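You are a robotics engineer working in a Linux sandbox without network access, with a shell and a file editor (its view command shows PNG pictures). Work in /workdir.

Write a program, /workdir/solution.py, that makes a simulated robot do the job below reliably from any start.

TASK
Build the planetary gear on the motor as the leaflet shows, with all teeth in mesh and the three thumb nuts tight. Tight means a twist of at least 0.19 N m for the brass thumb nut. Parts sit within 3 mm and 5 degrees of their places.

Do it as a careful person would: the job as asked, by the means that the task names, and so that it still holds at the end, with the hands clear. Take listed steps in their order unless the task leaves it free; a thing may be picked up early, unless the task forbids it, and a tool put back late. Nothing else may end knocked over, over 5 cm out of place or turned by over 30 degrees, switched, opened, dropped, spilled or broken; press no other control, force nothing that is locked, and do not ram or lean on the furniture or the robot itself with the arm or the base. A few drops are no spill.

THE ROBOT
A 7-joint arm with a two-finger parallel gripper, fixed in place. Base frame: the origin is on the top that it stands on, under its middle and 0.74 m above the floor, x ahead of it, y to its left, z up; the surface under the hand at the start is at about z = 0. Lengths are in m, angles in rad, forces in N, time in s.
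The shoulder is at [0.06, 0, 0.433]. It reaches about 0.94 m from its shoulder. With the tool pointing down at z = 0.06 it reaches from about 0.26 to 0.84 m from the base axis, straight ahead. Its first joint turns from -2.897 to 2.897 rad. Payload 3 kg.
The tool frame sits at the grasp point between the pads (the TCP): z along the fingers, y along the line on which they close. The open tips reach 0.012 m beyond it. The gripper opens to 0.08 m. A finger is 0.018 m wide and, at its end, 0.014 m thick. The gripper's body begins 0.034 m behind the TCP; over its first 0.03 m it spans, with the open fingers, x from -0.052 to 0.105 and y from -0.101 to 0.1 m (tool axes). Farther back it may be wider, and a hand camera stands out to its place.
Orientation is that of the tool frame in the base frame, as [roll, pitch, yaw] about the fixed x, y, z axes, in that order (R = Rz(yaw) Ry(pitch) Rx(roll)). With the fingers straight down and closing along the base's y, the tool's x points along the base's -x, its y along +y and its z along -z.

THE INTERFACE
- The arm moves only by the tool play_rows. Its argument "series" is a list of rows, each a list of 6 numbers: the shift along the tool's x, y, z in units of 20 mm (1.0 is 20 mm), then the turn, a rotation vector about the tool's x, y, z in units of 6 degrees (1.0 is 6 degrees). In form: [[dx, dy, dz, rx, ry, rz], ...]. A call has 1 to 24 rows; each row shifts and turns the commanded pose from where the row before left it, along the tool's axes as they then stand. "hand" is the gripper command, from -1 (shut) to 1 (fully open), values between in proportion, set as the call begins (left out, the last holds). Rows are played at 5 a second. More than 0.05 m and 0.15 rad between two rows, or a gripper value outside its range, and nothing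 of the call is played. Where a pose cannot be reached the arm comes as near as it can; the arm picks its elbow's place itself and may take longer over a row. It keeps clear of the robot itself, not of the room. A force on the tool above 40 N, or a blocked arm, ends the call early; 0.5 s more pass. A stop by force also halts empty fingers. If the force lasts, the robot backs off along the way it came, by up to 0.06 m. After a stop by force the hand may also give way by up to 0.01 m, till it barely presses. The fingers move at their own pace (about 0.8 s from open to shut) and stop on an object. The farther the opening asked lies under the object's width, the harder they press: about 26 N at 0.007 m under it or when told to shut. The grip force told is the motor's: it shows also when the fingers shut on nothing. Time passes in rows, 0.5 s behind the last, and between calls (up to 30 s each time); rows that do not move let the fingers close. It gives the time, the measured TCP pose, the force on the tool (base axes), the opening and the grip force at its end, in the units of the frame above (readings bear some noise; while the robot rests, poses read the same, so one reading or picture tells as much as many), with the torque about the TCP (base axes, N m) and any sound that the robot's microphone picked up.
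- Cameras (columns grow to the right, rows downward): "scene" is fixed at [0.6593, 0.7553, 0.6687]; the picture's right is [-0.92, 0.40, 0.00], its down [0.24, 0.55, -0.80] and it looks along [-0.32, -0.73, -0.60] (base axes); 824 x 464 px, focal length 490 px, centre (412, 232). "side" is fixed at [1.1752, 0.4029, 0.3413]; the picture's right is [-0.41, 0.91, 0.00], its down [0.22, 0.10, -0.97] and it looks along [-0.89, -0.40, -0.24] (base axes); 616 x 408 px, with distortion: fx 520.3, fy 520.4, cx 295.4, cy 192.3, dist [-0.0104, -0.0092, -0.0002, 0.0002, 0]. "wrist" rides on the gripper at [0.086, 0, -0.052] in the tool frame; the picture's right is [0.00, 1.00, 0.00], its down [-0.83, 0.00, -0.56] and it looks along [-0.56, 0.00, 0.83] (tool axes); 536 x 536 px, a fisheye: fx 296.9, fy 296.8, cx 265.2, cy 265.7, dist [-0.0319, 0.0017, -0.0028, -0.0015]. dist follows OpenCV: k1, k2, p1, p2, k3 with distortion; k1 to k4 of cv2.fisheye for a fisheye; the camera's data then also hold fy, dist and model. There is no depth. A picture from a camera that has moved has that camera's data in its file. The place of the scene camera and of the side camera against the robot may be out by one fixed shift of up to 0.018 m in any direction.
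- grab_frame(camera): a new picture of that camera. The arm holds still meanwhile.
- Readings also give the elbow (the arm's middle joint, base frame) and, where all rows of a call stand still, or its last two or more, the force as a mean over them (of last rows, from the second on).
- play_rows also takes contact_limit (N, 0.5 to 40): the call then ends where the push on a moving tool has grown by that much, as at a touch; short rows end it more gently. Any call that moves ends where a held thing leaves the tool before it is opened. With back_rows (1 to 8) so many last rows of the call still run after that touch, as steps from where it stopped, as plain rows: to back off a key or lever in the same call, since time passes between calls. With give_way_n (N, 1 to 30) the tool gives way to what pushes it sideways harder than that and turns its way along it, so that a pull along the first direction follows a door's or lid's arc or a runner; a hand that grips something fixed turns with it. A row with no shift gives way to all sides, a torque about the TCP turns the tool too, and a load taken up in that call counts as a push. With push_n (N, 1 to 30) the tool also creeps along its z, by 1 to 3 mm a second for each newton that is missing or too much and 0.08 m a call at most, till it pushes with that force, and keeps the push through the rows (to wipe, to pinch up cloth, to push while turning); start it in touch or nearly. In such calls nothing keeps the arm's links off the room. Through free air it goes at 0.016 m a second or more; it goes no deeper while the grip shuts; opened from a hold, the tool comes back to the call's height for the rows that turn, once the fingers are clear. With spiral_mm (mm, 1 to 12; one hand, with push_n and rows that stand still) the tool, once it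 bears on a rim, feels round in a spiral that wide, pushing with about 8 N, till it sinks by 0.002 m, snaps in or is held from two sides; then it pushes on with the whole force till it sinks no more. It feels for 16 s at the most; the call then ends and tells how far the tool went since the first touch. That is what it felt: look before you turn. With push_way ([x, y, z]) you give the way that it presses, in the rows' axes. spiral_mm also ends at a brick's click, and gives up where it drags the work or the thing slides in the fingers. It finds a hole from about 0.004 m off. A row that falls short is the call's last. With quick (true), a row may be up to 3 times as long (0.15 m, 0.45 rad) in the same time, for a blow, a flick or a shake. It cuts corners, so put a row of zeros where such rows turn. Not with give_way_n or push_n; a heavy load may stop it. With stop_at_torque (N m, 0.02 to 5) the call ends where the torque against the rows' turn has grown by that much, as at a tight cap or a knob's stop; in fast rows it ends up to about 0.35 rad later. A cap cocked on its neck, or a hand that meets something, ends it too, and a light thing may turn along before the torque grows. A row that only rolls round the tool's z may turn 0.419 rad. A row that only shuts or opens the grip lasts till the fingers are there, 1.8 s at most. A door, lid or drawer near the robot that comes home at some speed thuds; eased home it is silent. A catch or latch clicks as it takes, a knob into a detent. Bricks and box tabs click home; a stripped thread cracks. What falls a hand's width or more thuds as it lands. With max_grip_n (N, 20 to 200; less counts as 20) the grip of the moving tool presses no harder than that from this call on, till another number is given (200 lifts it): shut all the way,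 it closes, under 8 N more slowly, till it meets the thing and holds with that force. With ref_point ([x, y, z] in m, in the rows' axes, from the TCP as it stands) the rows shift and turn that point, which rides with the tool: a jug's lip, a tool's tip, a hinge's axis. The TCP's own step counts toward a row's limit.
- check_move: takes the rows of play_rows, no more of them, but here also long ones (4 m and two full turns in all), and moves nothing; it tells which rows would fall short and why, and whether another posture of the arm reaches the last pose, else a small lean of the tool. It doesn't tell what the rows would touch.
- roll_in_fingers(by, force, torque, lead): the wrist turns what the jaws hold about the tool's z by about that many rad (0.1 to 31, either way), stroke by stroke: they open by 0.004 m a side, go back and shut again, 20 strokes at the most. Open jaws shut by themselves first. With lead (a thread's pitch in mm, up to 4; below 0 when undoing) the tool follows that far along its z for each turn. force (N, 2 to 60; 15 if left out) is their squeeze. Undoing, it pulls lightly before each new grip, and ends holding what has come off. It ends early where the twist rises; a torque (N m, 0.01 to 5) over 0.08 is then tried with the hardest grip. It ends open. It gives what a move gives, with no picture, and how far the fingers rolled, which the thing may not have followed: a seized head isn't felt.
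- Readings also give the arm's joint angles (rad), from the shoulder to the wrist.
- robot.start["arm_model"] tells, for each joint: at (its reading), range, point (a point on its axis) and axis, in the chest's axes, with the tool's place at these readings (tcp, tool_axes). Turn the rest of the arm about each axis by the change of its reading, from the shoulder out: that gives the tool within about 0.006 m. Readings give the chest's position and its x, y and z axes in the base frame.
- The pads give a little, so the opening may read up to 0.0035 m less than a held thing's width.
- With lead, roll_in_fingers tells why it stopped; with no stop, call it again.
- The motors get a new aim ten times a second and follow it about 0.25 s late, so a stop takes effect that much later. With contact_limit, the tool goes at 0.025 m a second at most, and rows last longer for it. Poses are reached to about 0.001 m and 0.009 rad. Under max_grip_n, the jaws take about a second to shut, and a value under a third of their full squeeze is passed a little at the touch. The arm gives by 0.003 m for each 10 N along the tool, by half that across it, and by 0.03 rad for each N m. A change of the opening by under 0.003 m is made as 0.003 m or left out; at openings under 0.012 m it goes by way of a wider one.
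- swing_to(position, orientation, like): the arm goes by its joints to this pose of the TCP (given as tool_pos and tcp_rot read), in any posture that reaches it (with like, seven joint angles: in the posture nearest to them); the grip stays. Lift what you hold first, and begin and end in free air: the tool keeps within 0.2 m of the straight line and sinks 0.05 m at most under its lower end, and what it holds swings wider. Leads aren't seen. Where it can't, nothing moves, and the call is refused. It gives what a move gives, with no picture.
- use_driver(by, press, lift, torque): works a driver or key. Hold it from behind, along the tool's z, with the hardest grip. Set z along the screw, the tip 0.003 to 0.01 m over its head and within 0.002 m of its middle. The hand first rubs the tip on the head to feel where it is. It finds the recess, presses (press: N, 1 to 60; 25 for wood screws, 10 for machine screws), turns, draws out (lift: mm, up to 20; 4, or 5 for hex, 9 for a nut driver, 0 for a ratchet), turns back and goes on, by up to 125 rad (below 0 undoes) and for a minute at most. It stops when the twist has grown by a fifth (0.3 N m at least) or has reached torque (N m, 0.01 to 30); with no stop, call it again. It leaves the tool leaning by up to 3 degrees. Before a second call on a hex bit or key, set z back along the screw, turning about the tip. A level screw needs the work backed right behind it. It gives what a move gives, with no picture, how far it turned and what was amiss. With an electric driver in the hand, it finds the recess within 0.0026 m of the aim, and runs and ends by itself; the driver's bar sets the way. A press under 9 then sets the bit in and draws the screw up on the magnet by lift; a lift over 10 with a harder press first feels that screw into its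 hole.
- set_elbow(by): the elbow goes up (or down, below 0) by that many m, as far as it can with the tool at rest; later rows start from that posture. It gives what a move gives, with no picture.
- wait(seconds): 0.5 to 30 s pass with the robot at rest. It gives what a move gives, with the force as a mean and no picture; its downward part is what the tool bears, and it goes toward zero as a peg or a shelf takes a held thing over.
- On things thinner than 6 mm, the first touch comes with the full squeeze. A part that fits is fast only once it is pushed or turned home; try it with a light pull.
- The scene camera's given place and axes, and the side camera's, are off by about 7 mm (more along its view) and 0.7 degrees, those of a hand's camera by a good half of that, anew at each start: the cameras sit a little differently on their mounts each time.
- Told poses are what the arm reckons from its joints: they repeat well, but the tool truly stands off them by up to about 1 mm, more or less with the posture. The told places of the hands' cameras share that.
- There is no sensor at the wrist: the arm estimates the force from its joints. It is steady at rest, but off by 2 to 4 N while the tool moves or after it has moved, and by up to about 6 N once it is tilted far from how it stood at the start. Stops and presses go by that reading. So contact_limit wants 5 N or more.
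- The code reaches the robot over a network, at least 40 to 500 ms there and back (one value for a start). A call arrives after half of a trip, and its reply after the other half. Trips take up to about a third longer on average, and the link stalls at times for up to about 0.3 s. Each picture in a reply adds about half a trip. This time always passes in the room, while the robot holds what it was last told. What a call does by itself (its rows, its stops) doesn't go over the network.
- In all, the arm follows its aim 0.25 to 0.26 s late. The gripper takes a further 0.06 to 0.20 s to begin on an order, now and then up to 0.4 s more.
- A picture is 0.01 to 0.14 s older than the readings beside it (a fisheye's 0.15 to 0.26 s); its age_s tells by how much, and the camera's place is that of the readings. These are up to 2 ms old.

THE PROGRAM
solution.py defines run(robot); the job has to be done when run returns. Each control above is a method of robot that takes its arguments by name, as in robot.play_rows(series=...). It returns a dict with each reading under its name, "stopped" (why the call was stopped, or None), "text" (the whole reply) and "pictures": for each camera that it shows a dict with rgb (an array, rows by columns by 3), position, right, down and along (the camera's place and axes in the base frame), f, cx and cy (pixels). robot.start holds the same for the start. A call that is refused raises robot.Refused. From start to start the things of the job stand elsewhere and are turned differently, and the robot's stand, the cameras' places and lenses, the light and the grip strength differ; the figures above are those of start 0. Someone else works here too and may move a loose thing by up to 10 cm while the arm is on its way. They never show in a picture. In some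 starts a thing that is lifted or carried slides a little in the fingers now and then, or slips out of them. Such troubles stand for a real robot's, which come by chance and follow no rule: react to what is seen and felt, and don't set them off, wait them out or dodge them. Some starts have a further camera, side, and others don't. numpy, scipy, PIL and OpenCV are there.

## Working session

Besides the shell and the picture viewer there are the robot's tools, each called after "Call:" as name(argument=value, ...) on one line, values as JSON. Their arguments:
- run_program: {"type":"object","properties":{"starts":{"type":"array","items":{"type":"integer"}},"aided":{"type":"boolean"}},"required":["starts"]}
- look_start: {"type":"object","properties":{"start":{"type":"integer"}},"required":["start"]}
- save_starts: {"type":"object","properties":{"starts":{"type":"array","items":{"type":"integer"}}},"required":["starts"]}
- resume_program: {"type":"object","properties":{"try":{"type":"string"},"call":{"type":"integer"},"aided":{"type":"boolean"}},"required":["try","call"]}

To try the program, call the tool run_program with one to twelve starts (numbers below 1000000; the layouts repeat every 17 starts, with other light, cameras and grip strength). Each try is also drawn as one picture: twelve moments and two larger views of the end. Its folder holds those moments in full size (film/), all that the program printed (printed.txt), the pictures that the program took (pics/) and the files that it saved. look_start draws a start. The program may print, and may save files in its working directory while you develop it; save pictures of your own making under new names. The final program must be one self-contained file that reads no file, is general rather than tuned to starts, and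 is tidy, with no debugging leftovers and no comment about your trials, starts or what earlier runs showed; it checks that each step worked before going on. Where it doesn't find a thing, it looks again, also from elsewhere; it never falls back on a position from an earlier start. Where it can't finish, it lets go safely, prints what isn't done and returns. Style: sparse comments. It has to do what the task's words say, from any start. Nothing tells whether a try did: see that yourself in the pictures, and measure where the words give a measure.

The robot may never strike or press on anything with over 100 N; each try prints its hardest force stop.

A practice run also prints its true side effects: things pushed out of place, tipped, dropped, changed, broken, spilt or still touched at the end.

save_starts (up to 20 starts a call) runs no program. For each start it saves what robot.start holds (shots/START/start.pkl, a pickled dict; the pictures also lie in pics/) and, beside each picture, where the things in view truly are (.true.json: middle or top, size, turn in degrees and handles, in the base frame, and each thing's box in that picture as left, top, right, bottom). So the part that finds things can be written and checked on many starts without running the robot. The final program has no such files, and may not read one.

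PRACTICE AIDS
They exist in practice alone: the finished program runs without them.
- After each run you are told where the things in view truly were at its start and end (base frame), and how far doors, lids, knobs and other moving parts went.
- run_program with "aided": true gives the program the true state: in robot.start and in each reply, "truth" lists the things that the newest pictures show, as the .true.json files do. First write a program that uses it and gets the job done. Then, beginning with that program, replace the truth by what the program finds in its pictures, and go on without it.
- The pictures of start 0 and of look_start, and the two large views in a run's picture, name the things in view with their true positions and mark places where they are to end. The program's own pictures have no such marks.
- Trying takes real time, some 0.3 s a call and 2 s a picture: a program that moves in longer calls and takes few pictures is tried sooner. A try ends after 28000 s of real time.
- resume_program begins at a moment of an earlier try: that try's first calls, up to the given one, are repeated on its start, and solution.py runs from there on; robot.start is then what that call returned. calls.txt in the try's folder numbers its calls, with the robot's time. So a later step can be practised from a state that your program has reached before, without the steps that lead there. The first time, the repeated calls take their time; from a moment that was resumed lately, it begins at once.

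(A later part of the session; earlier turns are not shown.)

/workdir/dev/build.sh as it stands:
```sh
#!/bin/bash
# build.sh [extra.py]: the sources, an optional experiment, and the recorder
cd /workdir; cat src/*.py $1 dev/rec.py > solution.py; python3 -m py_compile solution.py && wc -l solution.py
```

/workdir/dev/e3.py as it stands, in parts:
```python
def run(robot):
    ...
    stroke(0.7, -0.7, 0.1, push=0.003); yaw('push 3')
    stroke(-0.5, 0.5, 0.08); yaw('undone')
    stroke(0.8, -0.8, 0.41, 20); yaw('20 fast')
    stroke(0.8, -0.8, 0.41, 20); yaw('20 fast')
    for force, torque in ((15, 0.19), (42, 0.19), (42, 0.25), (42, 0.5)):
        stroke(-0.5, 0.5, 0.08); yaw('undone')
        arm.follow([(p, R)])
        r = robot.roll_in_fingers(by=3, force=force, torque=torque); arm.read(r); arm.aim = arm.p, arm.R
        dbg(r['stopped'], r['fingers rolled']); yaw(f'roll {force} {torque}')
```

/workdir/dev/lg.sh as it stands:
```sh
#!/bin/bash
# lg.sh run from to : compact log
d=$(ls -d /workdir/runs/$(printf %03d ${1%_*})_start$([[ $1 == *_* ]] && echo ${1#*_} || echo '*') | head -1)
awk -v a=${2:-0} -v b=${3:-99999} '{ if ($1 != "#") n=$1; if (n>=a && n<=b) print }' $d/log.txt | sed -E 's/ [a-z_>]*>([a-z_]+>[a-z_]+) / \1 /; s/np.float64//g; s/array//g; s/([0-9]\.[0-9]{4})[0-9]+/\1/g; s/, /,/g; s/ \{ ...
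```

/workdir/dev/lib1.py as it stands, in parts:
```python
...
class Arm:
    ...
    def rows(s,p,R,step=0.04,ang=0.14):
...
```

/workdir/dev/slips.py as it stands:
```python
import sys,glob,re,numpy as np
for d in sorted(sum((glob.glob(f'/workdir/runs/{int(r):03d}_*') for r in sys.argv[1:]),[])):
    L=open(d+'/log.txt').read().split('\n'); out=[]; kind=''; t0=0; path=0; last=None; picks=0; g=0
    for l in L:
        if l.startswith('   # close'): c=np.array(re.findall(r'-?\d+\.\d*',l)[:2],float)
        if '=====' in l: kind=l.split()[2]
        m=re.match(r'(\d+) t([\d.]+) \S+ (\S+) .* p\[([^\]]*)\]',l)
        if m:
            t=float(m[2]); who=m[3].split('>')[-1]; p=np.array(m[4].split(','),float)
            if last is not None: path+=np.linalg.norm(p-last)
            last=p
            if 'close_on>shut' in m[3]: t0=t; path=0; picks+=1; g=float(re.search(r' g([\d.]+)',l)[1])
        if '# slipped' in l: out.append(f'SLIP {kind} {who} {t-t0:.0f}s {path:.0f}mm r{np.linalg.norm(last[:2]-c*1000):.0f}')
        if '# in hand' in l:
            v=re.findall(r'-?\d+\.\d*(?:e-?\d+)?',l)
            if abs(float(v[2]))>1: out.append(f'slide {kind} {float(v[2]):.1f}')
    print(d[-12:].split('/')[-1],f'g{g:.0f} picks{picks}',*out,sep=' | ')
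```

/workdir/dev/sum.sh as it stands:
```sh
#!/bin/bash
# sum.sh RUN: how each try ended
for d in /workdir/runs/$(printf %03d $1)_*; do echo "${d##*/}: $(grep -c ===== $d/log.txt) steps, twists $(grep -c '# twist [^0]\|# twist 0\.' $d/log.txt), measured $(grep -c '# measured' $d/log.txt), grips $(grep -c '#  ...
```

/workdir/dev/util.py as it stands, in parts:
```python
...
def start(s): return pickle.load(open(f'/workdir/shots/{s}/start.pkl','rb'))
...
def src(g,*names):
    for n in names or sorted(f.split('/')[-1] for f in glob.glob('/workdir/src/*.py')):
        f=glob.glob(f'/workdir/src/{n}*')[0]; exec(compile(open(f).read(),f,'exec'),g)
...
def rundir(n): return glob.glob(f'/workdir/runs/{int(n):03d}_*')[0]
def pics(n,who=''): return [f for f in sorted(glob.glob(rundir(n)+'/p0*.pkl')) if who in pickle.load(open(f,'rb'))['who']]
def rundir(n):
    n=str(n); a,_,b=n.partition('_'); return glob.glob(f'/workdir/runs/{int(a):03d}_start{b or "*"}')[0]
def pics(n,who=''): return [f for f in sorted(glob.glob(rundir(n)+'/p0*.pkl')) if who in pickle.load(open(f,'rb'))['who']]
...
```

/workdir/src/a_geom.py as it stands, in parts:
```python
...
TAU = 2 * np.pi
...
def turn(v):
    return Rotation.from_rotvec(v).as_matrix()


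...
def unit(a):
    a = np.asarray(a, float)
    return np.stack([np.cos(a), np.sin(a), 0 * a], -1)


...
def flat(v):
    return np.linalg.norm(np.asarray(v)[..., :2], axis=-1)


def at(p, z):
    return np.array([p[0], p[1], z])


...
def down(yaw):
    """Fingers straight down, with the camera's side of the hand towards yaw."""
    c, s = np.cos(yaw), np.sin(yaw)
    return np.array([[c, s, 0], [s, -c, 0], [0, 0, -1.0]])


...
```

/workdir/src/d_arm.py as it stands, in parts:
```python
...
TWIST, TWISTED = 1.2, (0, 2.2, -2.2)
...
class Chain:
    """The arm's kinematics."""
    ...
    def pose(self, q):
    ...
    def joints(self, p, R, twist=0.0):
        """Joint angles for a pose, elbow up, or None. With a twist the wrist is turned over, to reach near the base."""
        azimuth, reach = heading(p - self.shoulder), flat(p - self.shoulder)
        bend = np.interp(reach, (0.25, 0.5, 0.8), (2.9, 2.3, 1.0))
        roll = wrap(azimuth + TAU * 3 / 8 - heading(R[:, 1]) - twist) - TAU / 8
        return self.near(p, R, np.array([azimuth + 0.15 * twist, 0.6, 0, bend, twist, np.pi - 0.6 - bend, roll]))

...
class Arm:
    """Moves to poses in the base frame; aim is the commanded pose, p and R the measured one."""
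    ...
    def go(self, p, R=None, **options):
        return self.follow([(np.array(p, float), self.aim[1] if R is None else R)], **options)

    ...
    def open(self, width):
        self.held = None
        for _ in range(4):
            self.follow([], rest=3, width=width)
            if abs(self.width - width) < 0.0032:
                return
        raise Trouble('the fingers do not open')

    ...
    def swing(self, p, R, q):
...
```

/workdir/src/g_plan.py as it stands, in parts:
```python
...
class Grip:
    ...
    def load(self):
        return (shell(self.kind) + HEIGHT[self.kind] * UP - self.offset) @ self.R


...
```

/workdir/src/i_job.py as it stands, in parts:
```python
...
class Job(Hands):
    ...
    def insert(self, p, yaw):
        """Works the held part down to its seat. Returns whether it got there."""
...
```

Call:
run_program(starts=[0,37,38,40,42,47], aided=true)

```text
start 0: the program ran to its end; ended at 1868 s after 930 calls; force stops 0; side effects: none; picture: runs/021_start0/film.png
truly, at the start (base frame, m): sun gear middle [0.316, -0.211, 0.009], turned 52.0 degrees; ring gear middle [0.435, 0.219, 0.009], turned 69.0 degrees; retainer middle [0.554, 0.32, 0.005], turned 36.0 degrees; brass bush middle [0.462, -0.101, 0.01], turned 77.0 degrees; planet gear middle [0.504, 0.095, 0.009], turned -175.0 degrees; brass bush middle [0.346, -0.138, 0.01], turned 117.0 degrees; planet gear middle [0.023, -0.267, 0.009], turned 117.0 degrees; brass bush middle [0.235, -0.106, 0.01], turned -149.0 degrees; planet gear middle [0.17, 0.067, 0.009], turned -121.0 degrees; brass thumb nut middle [0.403, -0.137, 0.007], turned -133.0 degrees; brass thumb nut middle [0.197, -0.169, 0.007], turned -7.0 degrees; brass thumb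 nut middle [0.234, -0.307, 0.007], turned -136.0 degrees; leaflet middle [0.637, -0.213, 0.133], turned -131.0 degrees
truly, at the end (base frame, m): sun gear middle [0.407, 0.018, 0.081], turned -135.0 degrees; ring gear middle [0.406, 0.017, 0.081], turned -35.0 degrees; retainer middle [0.409, 0.026, 0.096], turned -15.0 degrees; brass bush middle [0.415, 0.046, 0.082], turned 3.0 degrees; planet gear middle [0.428, -0.003, 0.081], turned -60.0 degrees; brass bush middle [0.428, -0.004, 0.081], turned 135.0 degrees; planet gear middle [0.378, 0.01, 0.081], turned 60.0 degrees; planet gear middle [0.414, 0.046, 0.081], turned -89.0 degrees; brass thumb nut middle [0.428, -0.004, 0.108], turned -160.0 degrees; brass thumb nut middle [0.167, -0.362, 0.007], turned 135.0 degrees; brass thumb nut middle [0.57, 0.142, 0.007], turned 20.0 degrees; leaflet middle [0.637, -0.213, 0.133], turned -131.0 degrees
Stopped: no nut can be taken. Not done: nut 2, nut 3

start 37: the program ran to its end; ended at 1791 s after 697 calls; force stops 0; side effects: none; picture: runs/021_start37/film.png
truly, at the start (base frame, m): sun gear middle [0.256, 0.565, 0.009], turned 99.0 degrees; ring gear middle [0.095, 0.267, 0.009], turned 41.0 degrees; retainer middle [0.217, 0.097, 0.005], turned -168.0 degrees; brass bush middle [0.378, 0.701, 0.01], turned -178.0 degrees; planet gear middle [0.259, 0.781, 0.009], turned -148.0 degrees; brass bush middle [0.468, 0.559, 0.01], turned -22.0 degrees; planet gear middle [0.432, 0.72, 0.009], turned -160.0 degrees; brass bush middle [0.318, 0.365, 0.01], turned -115.0 degrees; planet gear middle [0.551, 0.637, 0.009], turned 88.0 degrees; brass thumb nut middle [0.352, 0.653, 0.007], turned 56.0 degrees; brass thumb nut middle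 [0.553, 0.416, 0.007], turned 160.0 degrees; brass thumb nut middle [0.46, 0.493, 0.007], turned -36.0 degrees; leaflet middle [-0.083, 0.561, 0.133], turned 49.0 degrees
truly, at the end (base frame, m): sun gear middle [0.23, 0.406, 0.081], turned 46.0 degrees; ring gear middle [0.23, 0.406, 0.081], turned 65.0 degrees; retainer middle [0.239, 0.409, 0.096], turned -75.0 degrees; brass bush middle [0.222, 0.377, 0.081], turned -122.0 degrees; planet gear middle [0.222, 0.377, 0.081], turned 60.0 degrees; brass bush middle [0.208, 0.428, 0.081], turned 50.0 degrees; planet gear middle [0.209, 0.427, 0.081], turned -30.0 degrees; brass bush middle [0.259, 0.414, 0.081], turned 140.0 degrees; planet gear middle [0.258, 0.414, 0.081], turned 118.0 degrees; brass thumb nut middle [0.222, 0.378, 0.108], turned 81.0 degrees; brass thumb nut middle [0.259, 0.414, 0.108], turned -162.0 degrees; brass thumb nut middle [0.209, 0.428, 0.108], turned 9.0 degrees; leaflet middle [-0.083, 0.561, 0.133], turned 49.0 degrees

start 38: the program ran to its end; ended at 1831 s after 825 calls; force stops 4, the hardest at 52 N; side effects: none; picture: runs/021_start38/film.png
truly, at the start (base frame, m): sun gear middle [0.787, 0.2, 0.009], turned 129.0 degrees; ring gear middle [0.491, 0.021, 0.009], turned -52.0 degrees; retainer middle [0.228, -0.044, 0.005], turned 11.0 degrees; brass bush middle [0.726, 0.378, 0.01], turned 35.0 degrees; planet gear middle [0.528, 0.27, 0.009], turned -40.0 degrees; brass bush middle [0.405, 0.322, 0.01], turned -130.0 degrees; planet gear middle [0.706, 0.495, 0.009], turned -18.0 degrees; brass bush middle [0.487, 0.313, 0.01], turned -156.0 degrees; planet gear middle [0.572, 0.346, 0.009], turned -93.0 degrees; brass thumb nut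 middle [0.34, 0.096, 0.007], turned -41.0 degrees; brass thumb nut middle [0.558, 0.101, 0.007], turned 41.0 degrees; brass thumb nut middle [0.319, 0.259, 0.007], turned -101.0 degrees
truly, at the end (base frame, m): sun gear middle [0.442, 0.195, 0.081], turned 36.0 degrees; ring gear middle [0.444, 0.195, 0.081], turned -123.0 degrees; retainer middle [0.436, 0.201, 0.096], turned 45.0 degrees; brass bush middle [0.471, 0.202, 0.081], turned -69.0 degrees; planet gear middle [0.435, 0.166, 0.081], turned 11.0 degrees; brass bush middle [0.434, 0.166, 0.081], turned -8.0 degrees; planet gear middle [0.471, 0.202, 0.081], turned 8.0 degrees; brass bush middle [0.421, 0.216, 0.081], turned 113.0 degrees; planet gear middle [0.422, 0.216, 0.081], turned 4.0 degrees; brass thumb nut middle [0.421, 0.216, 0.108], turned -1.0 degrees; brass thumb nut middle [0.434, 0.165, 0.108], turned 82.0 degrees; brass thumb nut middle [0.471, 0.202, 0.108], turned -76.0 degrees; leaflet middle [0.273, 0.466, 0.133], turned 39.0 degrees

start 40: the program ran to its end; ended at 1413 s after 624 calls; force stops 0; side effects: none; picture: runs/021_start40/film.png
truly, at the start (base frame, m): sun gear middle [0.468, 0.353, 0.009], turned 66.0 degrees; ring gear middle [0.243, 0.139, 0.009], turned 41.0 degrees; retainer middle [0.286, -0.057, 0.005], turned -36.0 degrees; brass bush middle [0.48, 0.585, 0.01], turned 93.0 degrees; planet gear middle [0.758, 0.349, 0.009], turned 41.0 degrees; brass bush middle [0.419, 0.095, 0.01], turned 2.0 degrees; planet gear middle [0.485, 0.209, 0.009], turned -96.0 degrees; brass bush middle [0.369, 0.436, 0.01], turned -161.0 degrees; planet gear middle [0.552, 0.299, 0.009], turned -170.0 degrees; brass thumb nut middle [0.177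, 0.213, 0.007], turned -56.0 degrees; brass thumb nut middle [0.465, 0.444, 0.007], turned 130.0 degrees; brass thumb nut middle [0.556, 0.507, 0.007], turned -179.0 degrees; leaflet middle [0.177, 0.452, 0.133], turned 52.0 degrees
truly, at the end (base frame, m): sun gear middle [0.371, 0.265, 0.081], turned 43.0 degrees; ring gear middle [0.371, 0.265, 0.081], turned -4.0 degrees; retainer middle [0.379, 0.268, 0.096], turned -75.0 degrees; brass bush middle [0.4, 0.273, 0.081], turned 63.0 degrees; planet gear middle [0.4, 0.273, 0.081], turned 32.0 degrees; brass bush middle [0.363, 0.236, 0.081], turned 107.0 degrees; planet gear middle [0.35, 0.286, 0.081], turned -117.0 degrees; planet gear middle [0.364, 0.236, 0.081], turned -149.0 degrees; brass thumb nut middle [0.4, 0.273, 0.108], turned -18.0 degrees; brass thumb nut middle [0.35, 0.286, 0.108], turned 143.0 degrees; brass thumb nut middle [0.363, 0.236, 0.108], turned -172.0 degrees; leaflet middle [0.177, 0.452, 0.133], turned 52.0 degrees

start 42: the program ran to its end; ended at 1858 s after 706 calls; force stops 0; side effects: none; picture: runs/021_start42/film.png
truly, at the start (base frame, m): sun gear middle [0.353, 0.282, 0.009], turned 151.0 degrees; ring gear middle [0.31, 0.564, 0.009], turned -159.0 degrees; retainer middle [0.581, 0.54, 0.005], turned 40.0 degrees; brass bush middle [0.489, 0.339, 0.01], turned 134.0 degrees; planet gear middle [0.189, 0.132, 0.009], turned 17.0 degrees; brass bush middle [0.343, 0.344, 0.01], turned 34.0 degrees; planet gear middle [0.042, 0.471, 0.009], turned 157.0 degrees; brass bush middle [0.193, 0.483, 0.01], turned -92.0 degrees; planet gear middle [0.252, 0.303, 0.009], turned -62.0 degrees; brass thumb nut middle [0.567, 0.373, 0.007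], turned 44.0 degrees; brass thumb nut middle [0.391, 0.199, 0.007], turned 54.0 degrees; brass thumb nut middle [0.506, 0.382, 0.007], turned 120.0 degrees
truly, at the end (base frame, m): sun gear middle [0.407, 0.442, 0.081], turned -134.0 degrees; ring gear middle [0.406, 0.443, 0.081], turned -175.0 degrees; retainer middle [0.398, 0.44, 0.096], turned 105.0 degrees; brass bush middle [0.414, 0.471, 0.081], turned -138.0 degrees; planet gear middle [0.378, 0.435, 0.081], turned -152.0 degrees; planet gear middle [0.414, 0.471, 0.081], turned 149.0 degrees; brass bush middle [0.378, 0.435, 0.081], turned 28.0 degrees; planet gear middle [0.427, 0.421, 0.081], turned -152.0 degrees; brass thumb nut middle [0.428, 0.421, 0.108], turned 114.0 degrees; brass thumb nut middle [0.377, 0.434, 0.108], turned 88.0 degrees; brass thumb nut middle [0.414, 0.471, 0.108], turned 44.0 degrees; leaflet middle [0.718, 0.305, 0.133], turned -144.0 degrees

start 47: the program ran to its end; ended at 1789 s after 714 calls; force stops 0; side effects: none; picture: runs/021_start47/film.png
truly, at the start (base frame, m): sun gear middle [0.407, 0.613, 0.009], turned 19.0 degrees; ring gear middle [0.191, 0.314, 0.009], turned -145.0 degrees; retainer middle [-0.068, 0.428, 0.005], turned -103.0 degrees; brass bush middle [0.322, 0.59, 0.01], turned -28.0 degrees; planet gear middle [0.04, 0.37, 0.009], turned -106.0 degrees; brass bush middle [0.255, 0.483, 0.01], turned 134.0 degrees; planet gear middle [0.106, 0.636, 0.009], turned -44.0 degrees; brass bush middle [0.225, 0.553, 0.01], turned 171.0 degrees; planet gear middle [0.274, 0.528, 0.009], turned -100.0 degrees; brass thumb nut middle [0.25, 0.684, 0.007], turned 105.0 degrees; brass thumb nut middle [0.252, 0.758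, 0.007], turned -11.0 degrees; brass thumb nut middle [0.472, 0.496, 0.007], turned 127.0 degrees; leaflet middle [-0.083, 0.726, 0.133], turned 48.0 degrees
truly, at the end (base frame, m): sun gear middle [0.088, 0.477, 0.081], turned 43.0 degrees; ring gear middle [0.089, 0.478, 0.081], turned 76.0 degrees; retainer middle [0.097, 0.48, 0.096], turned -75.0 degrees; brass bush middle [0.117, 0.485, 0.081], turned -41.0 degrees; planet gear middle [0.067, 0.498, 0.081], turned 0.0 degrees; brass bush middle [0.08, 0.448, 0.081], turned -17.0 degrees; planet gear middle [0.081, 0.449, 0.081], turned 92.0 degrees; brass bush middle [0.068, 0.498, 0.081], turned -40.0 degrees; planet gear middle [0.116, 0.485, 0.081], turned -148.0 degrees; brass thumb nut middle [0.067, 0.499, 0.108], turned 138.0 degrees; brass thumb nut middle [0.081, 0.448, 0.108], turned 31.0 degrees; brass thumb nut middle [0.117, 0.485, 0.108], turned -177.0 degrees; leaflet middle [-0.083, 0.726, 0.133], turned 48.0 degrees
```

```bash
cd /workdir; dev/sum.sh 21; python3 dev/slips.py 21; echo; n=$(grep -n "===== nut 1" runs/021_start0/log.txt | cut -d: -f1); tail -n +$n runs/021_start0/log.txt | grep "^   #" | cut -c5-120 | head -24; echo; grep -n "above\|over 40\|40 N" runs/021_start38/log.txt | sed -E 's/ T\[[^]]*\]//; s/ r\[[^]]*\]//; s/ [a-z_>]*>([a-z_]+>[a-z_]+) / \1 /' | cut -c1-220 | head -5
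```

```text
021_start0: 11 steps, twists 0, measured 0, grips 20, strokes 8, refused 10, short 4 Stopped: no nut can be taken. Not done: nut 2, nut 3 
021_start37: 12 steps, twists 2, measured 1, grips 20, strokes 12, refused 0, short 2 
021_start38: 12 steps, twists 0, measured 0, grips 20, strokes 11, refused 59, short 18 
021_start40: 12 steps, twists 1, measured 0, grips 22, strokes 13, refused 0, short 2 
021_start42: 12 steps, twists 1, measured 0, grips 14, strokes 27, refused 2, short 6 
021_start47: 12 steps, twists 0, measured 0, grips 15, strokes 28, refused 0, short 0 
021_start0 | g25 picks20 | SLIP bush cross 9s 173mm r108 | slide sun -6.2 | slide ring -3.3 | SLIP nut cross 8s 362mm r182 | SLIP nut take 2s 30mm r294
021_start37 | g34 picks18
021_start38 | g32 picks20 | SLIP retainer rise 4s 125mm r301 | SLIP retainer cross 8s 231mm r194 | SLIP nut travel 10s 212mm r112
021_start40 | g38 picks16
021_start42 | g20 picks14
021_start47 | g22 picks14 | SLIP bush rise 4s 103mm r259 | slide ring -4.0

 ===== nut 1
 inspect nut [ 0.196  -0.1709] [ 0.1973 -0.1695  0.014  -0.      0.      0.    ] 0.7753623188405797
 grip (-0.15, 0, -1) False 0.0 [-0.8651  0.7454  0.      2.8986  0.0347 -0.353  -3.2529]
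 before [ 0.1965 -0.1693  0.014  -0.     -0.     -0.    ] 0.9855072463768116
 gripped [ 0.1963 -0.1692  0.014   5.4978 -0.     -0.    ] 0.9622641509433962 0.0241
 inspect nut [ 0.2346 -0.3079] [ 0.2347 -0.3067  0.014  -0.      0.      0.    ] 0.7898550724637681
 grip (0, 0, 3) True 0.0 [-1.0528  0.7245  0.      2.6452  0.0005 -0.228  -0.006 ]
 before [ 0.2347 -0.307   0.014  -0.      0.      0.    ] 0.9855072463768116
 gripped [ 0.2344 -0.3069  0.014   2.0944  0.      0.    ] 0.9326923076923077 0.0238
 slipped [ 0.382  -0.1628  0.1694 -2.7264 -0.0043  0.0022]
 new nut [ 0.3947 -0.2765] 23
 inspect nut [ 0.3947 -0.2765] [ 0.3946 -0.2773  0.014   0.      0.     -0.    ] 0.39855072463768115
 inspect nut [ 0.3947 -0.2765] [ 0.3925 -0.2754  0.014   0.      0.      0.    ] 0.37681159420289856
 inspect nut [ 0.3947 -0.2765] [ 0.3955 -0.2765  0.014  -0.      0.     -0.    ] 0.4927536231884058
 new nut [ 0.395  -0.2773] 25
 inspect nut [ 0.395  -0.2773] [ 0.395  -0.2772  0.014   0.      0.     -0.    ] 0.37681159420289856
 inspect nut [ 0.395  -0.2773] [ 0.3923 -0.2756  0.014   0.      0.      0.    ] 0.35507246376811596
 inspect nut [ 0.395  -0.2773] [ 0.3954 -0.2763  0.014  -0.      0.     -0.    ] 0.4927536231884058
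 new nut [ 0.3947 -0.277 ] 25
 inspect nut [ 0.3947 -0.277 ] [ 0.3948 -0.2771  0.014   0.      0.     -0.    ] 0.43478260869565216
 inspect nut [ 0.3947 -0.277 ] [ 0.3926 -0.2757  0.014   0.     -0.      0.    ] 0.37681159420289856
 inspect nut [ 0.3947 -0.277 ] [ 0.3953 -0.2764  0.014   0.      0.     -0.    ] 0.4782608695652174
 new nut [ 0.395  -0.2772] 25
 inspect nut [ 0.395  -0.2772] [ 0.3947 -0.2771  0.014   0.      0.     -0.    ] 0.36231884057971014

657:488 t878.4 play_ travel>cross n8 {} p[440.7, 92.8, 52.6] F[0.4, 0.8, -0.2] w0.0237 g32.4 stopped in row 8: the force on the tool passed its limit at 40 N (the readings are from after the stop); the c 
763:594 t1019.5 play_ travel>cross n8 {} p[380.4, -115.4, 21.0] F[-0.5, 2.0, 0.5] w0.0233 g31.9 stopped in row 8: the force on the tool passed its limit at 40 N (the readings are from after the stop); the c 
```

```bash
cd /workdir; W=260 dev/lg.sh 21_38 478 490 | sed -E 's/ F\[[^]]*\]//; s/out of reach,approached as far as the arm can/SHORT/' | cut -c1-230; grep REFUSED runs/021_start{38,0}/log.txt | sed -E 's/.*log.txt:([0-9]+) .*>([a-z_]+>travel).*REFUSED (.{20}).*/\1 \2 \3/' | awk '{k=$2" "$3" "$4" "$5} k!=p{print} {p=k}' | head -12; python3 - <<'E'
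import sys; sys.path.insert(0,'/workdir/dev')
from util import *
for f in pics('21_38'):
    n=int(f[-8:-4])
    if 470<n<490: d=pickle.load(open(f,'rb')); print(n,d['who'][-20:],d['arm']['joint angles'])
E
```

```text
478 swing_to cross>swing REFUSED it found no way there; nothing moved
479 t870.8 play_ travel>rise n4 p[414.0,46.9,171.8] r[3.129,0.136,0.89] w0.0237 g32.5  {'SHORT': 'row 2 (row 2: joint 5,6 at its end (1 is at the shoulder); short by 0.02 m and 0.0 rad)'}
480 swing_to cross>swing REFUSED it found no way there; nothing moved
481 t872.1 play_ travel>cross n2 p[407.5,39.3,172.2] r[3.129,0.136,0.89] w0.0237 g32.0  
482 swing_to cross>swing REFUSED it found no way there; nothing moved
483 t874.5 play_ travel>rise n5 p[407.7,39.5,181.5] r[3.125,0.129,0.89] w0.0237 g31.9  {'SHORT': 'row 2 (row 2: joint 5,6 at its end (1 is at the shoulder); short by 0.012 m and 0.0 rad)'}
484 swing_to cross>swing REFUSED it found no way there; nothing moved
485 t875.7 play_ travel>cross n3 p[412.2,46.2,181.5] r[3.117,0.131,0.888] w0.0237 g32.2  {'SHORT': 'row 1 (row 1: joint 5,6 at its end (1 is at the shoulder); short by 0.007 m and 0.0 rad)'}
486 swing_to cross>swing REFUSED it found no way there; nothing moved
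487 swing_to cross>swing REFUSED it found no way there; nothing moved
488 t878.4 play_ travel>cross n8 p[440.7,92.8,52.6] r[3.117,0.126,0.887] w0.0237 g32.4 stopped in row 8: the force on the tool passed its limit at 40 N (the readings are from after the stop); the c 
489 swing_to cross>swing REFUSED it found no way there; nothing moved
490 t879.8 play_ set_down>travel n7 p[457.3,71.0,49.1] r[3.131,0.108,0.798] w0.0237 g31.9 stopped in row 3: the force on the tool passed its limit at 52 N (the readings are from after the stop); the c {'out of reach,approached as 
476 set_down>travel it found no way ther
275 view>travel it found no way ther
473 h>take>close_on>look [1.012, 0.843, -0.051, 2.162, 2.409, -0.166, -0.913]
```

```bash
cd /workdir && cat > dev/e4.py <<'E'


def run(robot):
    arm = Arm(robot); ch = arm.chain; rng = np.random.default_rng(1); data = []
    arm.go(at(arm.p, 0.4))
    p = np.array([0.3, 0.3, 0.3]); arm.swing(p, down(3.5), ch.joints(p, down(3.5)))
    while len(data) < 220:
        tw = 0 if abs(arm.q[4]) > TWIST else rng.choice([2.2, -2.2])
        p = at(ch.shoulder + rng.uniform(0.17, 0.5) * unit(rng.uniform(0.55, 1.0)), rng.choice([0.17, 0.17, 0.24, 0.33]))
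        R = down(rng.uniform(0, TAU)) @ turn([0, rng.choice([0, 0, 0.4, -0.4]), 0])
        q = ch.joints(p, R, tw)
        if q is None: continue
        q0 = arm.q.copy(); r = arm.swing(p, R, q)
        data.append((q0, q, r, arm.q.copy()))
        _pk.dump(data, open('swings.pkl', 'wb'))
E
dev/build.sh dev/e4.py
```

```text
1540 solution.py
```

Call:
run_program(starts=[0], aided=true)

```text
start 0: the program ran to its end; ended at 1022 s after 222 calls; force stops 0; side effects: none; picture: runs/022_start0/film.png
truly, at the start (base frame, m): sun gear middle [0.316, -0.211, 0.009], turned 52.0 degrees; ring gear middle [0.435, 0.219, 0.009], turned 69.0 degrees; retainer middle [0.554, 0.32, 0.005], turned 36.0 degrees; brass bush middle [0.462, -0.101, 0.01], turned 77.0 degrees; planet gear middle [0.504, 0.095, 0.009], turned -175.0 degrees; brass bush middle [0.346, -0.138, 0.01], turned 117.0 degrees; planet gear middle [0.023, -0.267, 0.009], turned 117.0 degrees; brass bush middle [0.235, -0.106, 0.01], turned -149.0 degrees; planet gear middle [0.17, 0.067, 0.009], turned -121.0 degrees; brass thumb nut middle [0.403, -0.137, 0.007], turned -133.0 degrees; brass thumb nut middle [0.197, -0.169, 0.007], turned -7.0 degrees; brass thumb nut middle [0.234, -0.307, 0.007], turned -136.0 degrees; leaflet middle [0.637, -0.213, 0.133], turned -131.0 degrees
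truly, at the end (base frame, m): sun gear middle [0.316, -0.211, 0.009], turned 52.0 degrees; ring gear middle [0.435, 0.219, 0.009], turned 69.0 degrees; retainer middle [0.554, 0.32, 0.005], turned 36.0 degrees; brass bush middle [0.462, -0.101, 0.01], turned 77.0 degrees; planet gear middle [0.504, 0.095, 0.009], turned -175.0 degrees; brass bush middle [0.346, -0.138, 0.01], turned 117.0 degrees; planet gear middle [0.023, -0.267, 0.009], turned 117.0 degrees; brass bush middle [0.235, -0.106, 0.01], turned -149.0 degrees; planet gear middle [0.17, 0.067, 0.009], turned -121.0 degrees; brass thumb nut middle [0.403, -0.137, 0.007], turned -133.0 degrees; brass thumb nut middle [0.197, -0.169, 0.007], turned -7.0 degrees; brass thumb nut middle [0.234, -0.307, 0.007], turned -136.0 degrees
```

```bash
cd /workdir/dev; python3 - <<'E'
from util import *
src(globals(),'a','b_c','b_e','c','d')
ch=Chain(start(0)); D=pickle.load(open(rundir(22)+'/swings.pkl','rb')); rows=[]
for q0,q,r,q1 in D:
    P=[ch.pose(q0+(q-q0)*t)[:2] for t in np.linspace(0,1,25)]; X=np.array([p for p,_ in P]); a,b=X[0],X[-1]
    t=np.clip((X-a)@(b-a)/((b-a)@(b-a)),0,1); dev=np.linalg.norm(X-a-t[:,None]*(b-a),axis=1).max()
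    rows.append((r is not None,abs(q0[4])>TWIST,dev,min(a[2],b[2])-X[:,2].min(),max(np.arccos(-R[2,2]) for _,R in P),abs(q1-q).max() if r is None else 0,a[2],b[2],flat(a-ch.shoulder),flat(b-ch.shoulder)))
A=np.array(rows,float); print(len(A),'refused',A[:,0].sum(),set(r for _,_,r,_ in D))
for ref in (0,1):
    B=A[A[:,0]==ref]; print(ref,len(B),'from twisted',B[:,1].sum())
    if len(B): print(np.percentile(B[:,2:],[0,10,50,90,100],axis=0).round(2))
E
```

```text
220 refused 7.0 {None, 'it found no way there; nothing moved'}
0 213 from twisted 106.0
[[0.   0.   0.16 0.   0.17 0.17 0.17 0.17]
 [0.04 0.   0.31 0.01 0.17 0.17 0.2  0.2 ]
 [0.09 0.   0.45 0.04 0.17 0.17 0.34 0.34]
 [0.16 0.01 0.64 0.12 0.33 0.33 0.46 0.46]
 [0.19 0.04 0.95 0.31 0.33 0.33 0.5  0.5 ]]
1 7 from twisted 1.0
[[0.05 0.   0.25 0.   0.17 0.17 0.28 0.17]
 [0.06 0.   0.34 0.   0.17 0.17 0.31 0.18]
 [0.08 0.   0.47 0.   0.17 0.17 0.43 0.19]
 [0.11 0.01 0.51 0.   0.33 0.24 0.45 0.42]
 [0.12 0.01 0.54 0.   0.33 0.24 0.47 0.49]]
```

```bash
cd /workdir; f(){ sed -E 's/ F\[[^]]*\]//; s/out of reach,approached as far as the arm can/SHORT/; s/\(1 is at the shoulder\)//' | cut -c1-170; }; W=260 dev/lg.sh 21_38 474 477 | f; grep -h "# grip (.*2\.2" runs/021_start{38,40,37,0,42}/log.txt | cut -c1-110; n=$(grep -n "# grip (.*2\.2" runs/021_start40/log.txt | tail -1 | cut -d: -f1); tail -n +$n runs/021_start40/log.txt | grep -v "PIC\|#" | sed -n 7,12p | sed -E 's/ T\[[^]]*\]//; s/ [a-z_>]*>([a-z_]+>[a-z_]+) / \1 /' | f; grep -h "out of reach" runs/021_start{0,37,40,42}/log.txt | sed -E 's/ r\[.*can.: / /; s/ [a-z_>]*>([a-z_]+>[a-z_]+>[a-z_]+) / \1 /; s/\(1 is at the shoulder\)//' | cut -c1-150 | head -14
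```

```text
474 t856.0 play_ fetch>take n4 p[341.2,246.7,45.6] r[3.138,0.148,2.616] w0.0237 g31.9  
475 t865.0 play_ travel>rise n6 p[340.6,246.5,170.9] r[-3.14,0.148,2.618] w0.0237 g32.1  
476 swing_to cross>swing REFUSED it found no way there; nothing moved
477 t868.5 play_ travel>cross n18 p[414.0,46.9,168.5] r[3.129,0.136,0.888] w0.0237 g31.6  {'SHORT': 'row 13 (row 13: joint 5,6 at its end ; short by 0.009 m and 0.07 rad)
   # grip (-0.15, 2.2, 4) False 0.0 [ 1.0156  0.8423 -0.0405  2.173   2.345  -0.1678 -0.8402]
   # grip (-0.4, 2.2, 0) False 0.0 [ 0.2817  0.9437  0.4611  2.3322  2.8056 -0.197   1.2155]
   # grip (-0.4, -2.2, 0) False 0.0 [ 0.349   0.9002  0.1239  2.444  -2.1776 -0.1923 -0.2768]
   # grip (-0.5, 2.2, 0) False 0.0 [ 0.1416  1.0346  0.532   2.2788  2.7659 -0.2943  1.1633]
   # grip (-0.5, -2.2, 0) False 0.0 [ 0.4045  0.9512  0.0617  2.3674 -2.2264 -0.3413 -0.2276]
   # grip (0.3, 2.2, 5) False 0.003 [ 0.4523  0.8621  0.379   2.3825  2.8123 -0.1078 -1.8193]
   # grip (0.3, -2.2, 5) False 0.003 [ 0.2801  0.8667  0.2149  2.4964 -2.2148 -0.0359 -3.3701]
   # grip (0.4, 2.2, 5) False 0.003 [ 0.2778  0.9438  0.4765  2.3385  2.7504 -0.1964 -1.8626]
   # grip (0.4, -2.2, 5) False 0.003 [ 0.3478  0.9015  0.1271  2.4398 -2.1966 -0.1921 -3.3977]
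   # grip (0, 0, 0) True 0.0 [ 1.1462  1.4461  0.      0.7654 -0.0001  0.9303 -2.2574]
   # grip (0, 0, -3) True 0.0 [ 1.3019  0.7882  0.      2.2247  0.0002  0.1287 -0.0073]
546 t1152.2 play_ fetch>take n4 {} p[178.3, 212.4, 46.7] r[-3.142, -0.402, 2.878] w0.0237 g38.3  
547 t1154.3 play_ travel>rise n6 {} p[178.7, 212.5, 171.9] r[-3.142, -0.402, 2.878] w0.0237 g38.0  
548 t1156.3 play_ travel>rise n5 {} p[196.8, 244.6, 201.3] r[3.141, -0.4, 2.878] w0.0237 g37.5  {'out of reach, approached as far as the arm can': 'row 3 (row 3: joint 5,
549 t1161.9 swing cross>swing n0 {} p[432.9, 64.8, 239.7] r[3.14, -0.403, 2.882] w0.0237 g37.9  
550 t1164.3 play_ set_down>travel n9 {} p[432.5, 65.1, 48.4] r[3.14, -0.403, 2.882] w0.0237 g38.0  
551 t1165.9 play_ fetch>set_down n5 {'contact_limit': 8} p[433.2, 65.3, 27.8] r[3.14, -0.403, 2.882] w0.0237 g38.2  
276 t525.5 play_ view>travel>cross n9 {} p[300.3, 47.3, 169.6] 'row 5 (row 5: joint 4 at its end ; short by 0.008 m and 0.035 rad)'}
279 t554.0 play_ view>travel>cross n20 {} p[301.9, 46.4, 171.4] 'row 2 (row 2: joint 4 at its end ; short by 0.003 m and 0.07 rad)'}
281 t555.8 play_ view>travel>rise n3 {} p[302.3, 44.9, 172.2] 'row 2 (row 2: joint 4 at its end ; short by 0.027 m and 0.0 rad)'}
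304 t596.9 play_ set_down>travel>rise n6 {} p[172.5, 67.7, 47.1] "row 2 (row 2: the arm would meet the robot's body; short by 0.023 m and 0.0 rad)"}
370 t752.1 play_ fetch>take>travel n6 {} p[137.3, 280.8, 55.1] "row 5 (row 5: the arm would meet the robot's body; short by 0.012 m and 0.052 rad)"}
375 t760.3 play_ views>view>travel n6 {} p[142.7, 276.1, 44.9] "row 1 (row 1: the arm would meet the robot's body; short by 0.018 m and 0.07 rad)"}
509 t1070.4 play_ mount>fetch>take n10 {'contact_limit': 8} p[178.5, 213.3, 42.6] "row 3 (row 3: the arm would meet the robot's body; short by 0.004 m
548 t1156.3 play_ set_down>travel>rise n5 {} p[196.8, 244.6, 201.3] 'row 3 (row 3: joint 5, 6 at its end ; short by 0.008 m and 0.0 rad)'}
235 t466.8 play_ view>travel>cross n17 {} p[225.2, 182.2, 169.8] "row 14 (row 14: the arm would meet the robot's body; short by 0.015 m and 0.035 rad)
583 t1455.5 play_ mount>fit_in>tighten n21 {} p[412.4, 472.4, 116.5] 'row 7 (row 7: joint 7 at its end ; short by 0.0 m and 0.105 rad)'}
585 t1458.5 play_ mount>fit_in>tighten n1 {} p[414.3, 470.4, 117.0] 'row 1 (row 1: joint 7 at its end ; short by 0.0 m and 0.401 rad)'}
586 t1459.5 play_ mount>fit_in>tighten n1 {} p[414.2, 470.4, 117.0] 'row 1 (row 1: joint 7 at its end ; short by 0.0 m and 0.401 rad)'}
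587 t1460.6 play_ mount>fit_in>tighten n1 {} p[414.3, 470.4, 117.0] 'row 1 (row 1: joint 7 at its end ; short by 0.0 m and 0.401 rad)'}
588 t1461.8 play_ mount>fit_in>tighten n1 {} p[414.3, 470.4, 116.9] 'row 1 (row 1: joint 7 at its end ; short by 0.0 m and 0.401 rad)'}
```

```bash
cd /workdir; grep -h " check " runs/0*/log.txt | cut -c1-260 | head -4; grep -h "# stroke" runs/021_start42/log.txt | sed -n '1,3p;8,12p' | cut -c12-70;  grep -h "tighten>roll" runs/021_*/log.txt | sed -E 's/.* g[0-9.]+ //' | cut -c1-110 | sed 's/the twist at the wrist rose to the torque asked for/ROSE/' | tr '\n' ' ' | sed "s/'fingers rolled'//g; s/'strokes'//g"; grep -h "# measured" runs/021_*/log.txt
```

```text
 [24.1 24.4 24.4 23.8 24.1] 1
 [24.1 24.4 24.4 23.8 24.1] 2
 [24.1 24.4 24.4 23.8 24.1] 3
 [24.1 24.4 24.1 23.8 24.1] 8
 [23.8 23.8 23.8 23.8 23.8] 0
 [23.8 23.8 23.8 23.8 23.8] 0
 [23.8 23.8 23.8 24.4 24.4] 1
 [24.4 23.8 23.8 24.4 24.4] 2
ROSE {: 0.384, : 2} ROSE {: 0.035, : 2} ROSE {: 0.035, : 2} ROSE {: 0.035, : 2} ROSE {: 0.035, : 2} ROSE {: 0.192, : 2} ROSE {: 0.0, : 2} ROSE {: 0.035, : 2} ROSE {: 0.017, : 2} ROSE {: 0.035, : 2} ROSE {: 1.641, : 3}  {: 2.007, : 3} ROSE {: 0.279, : 2} ROSE {: 0.209, : 2} ROSE {: 1.501, : 4}  {: 2.007, : 4} ROSE {: 0.192, : 2} ROSE {: 0.035, : 2}    # measured planet [-0.6349 -0.8888  0.2178] 0.9207547169811321
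```

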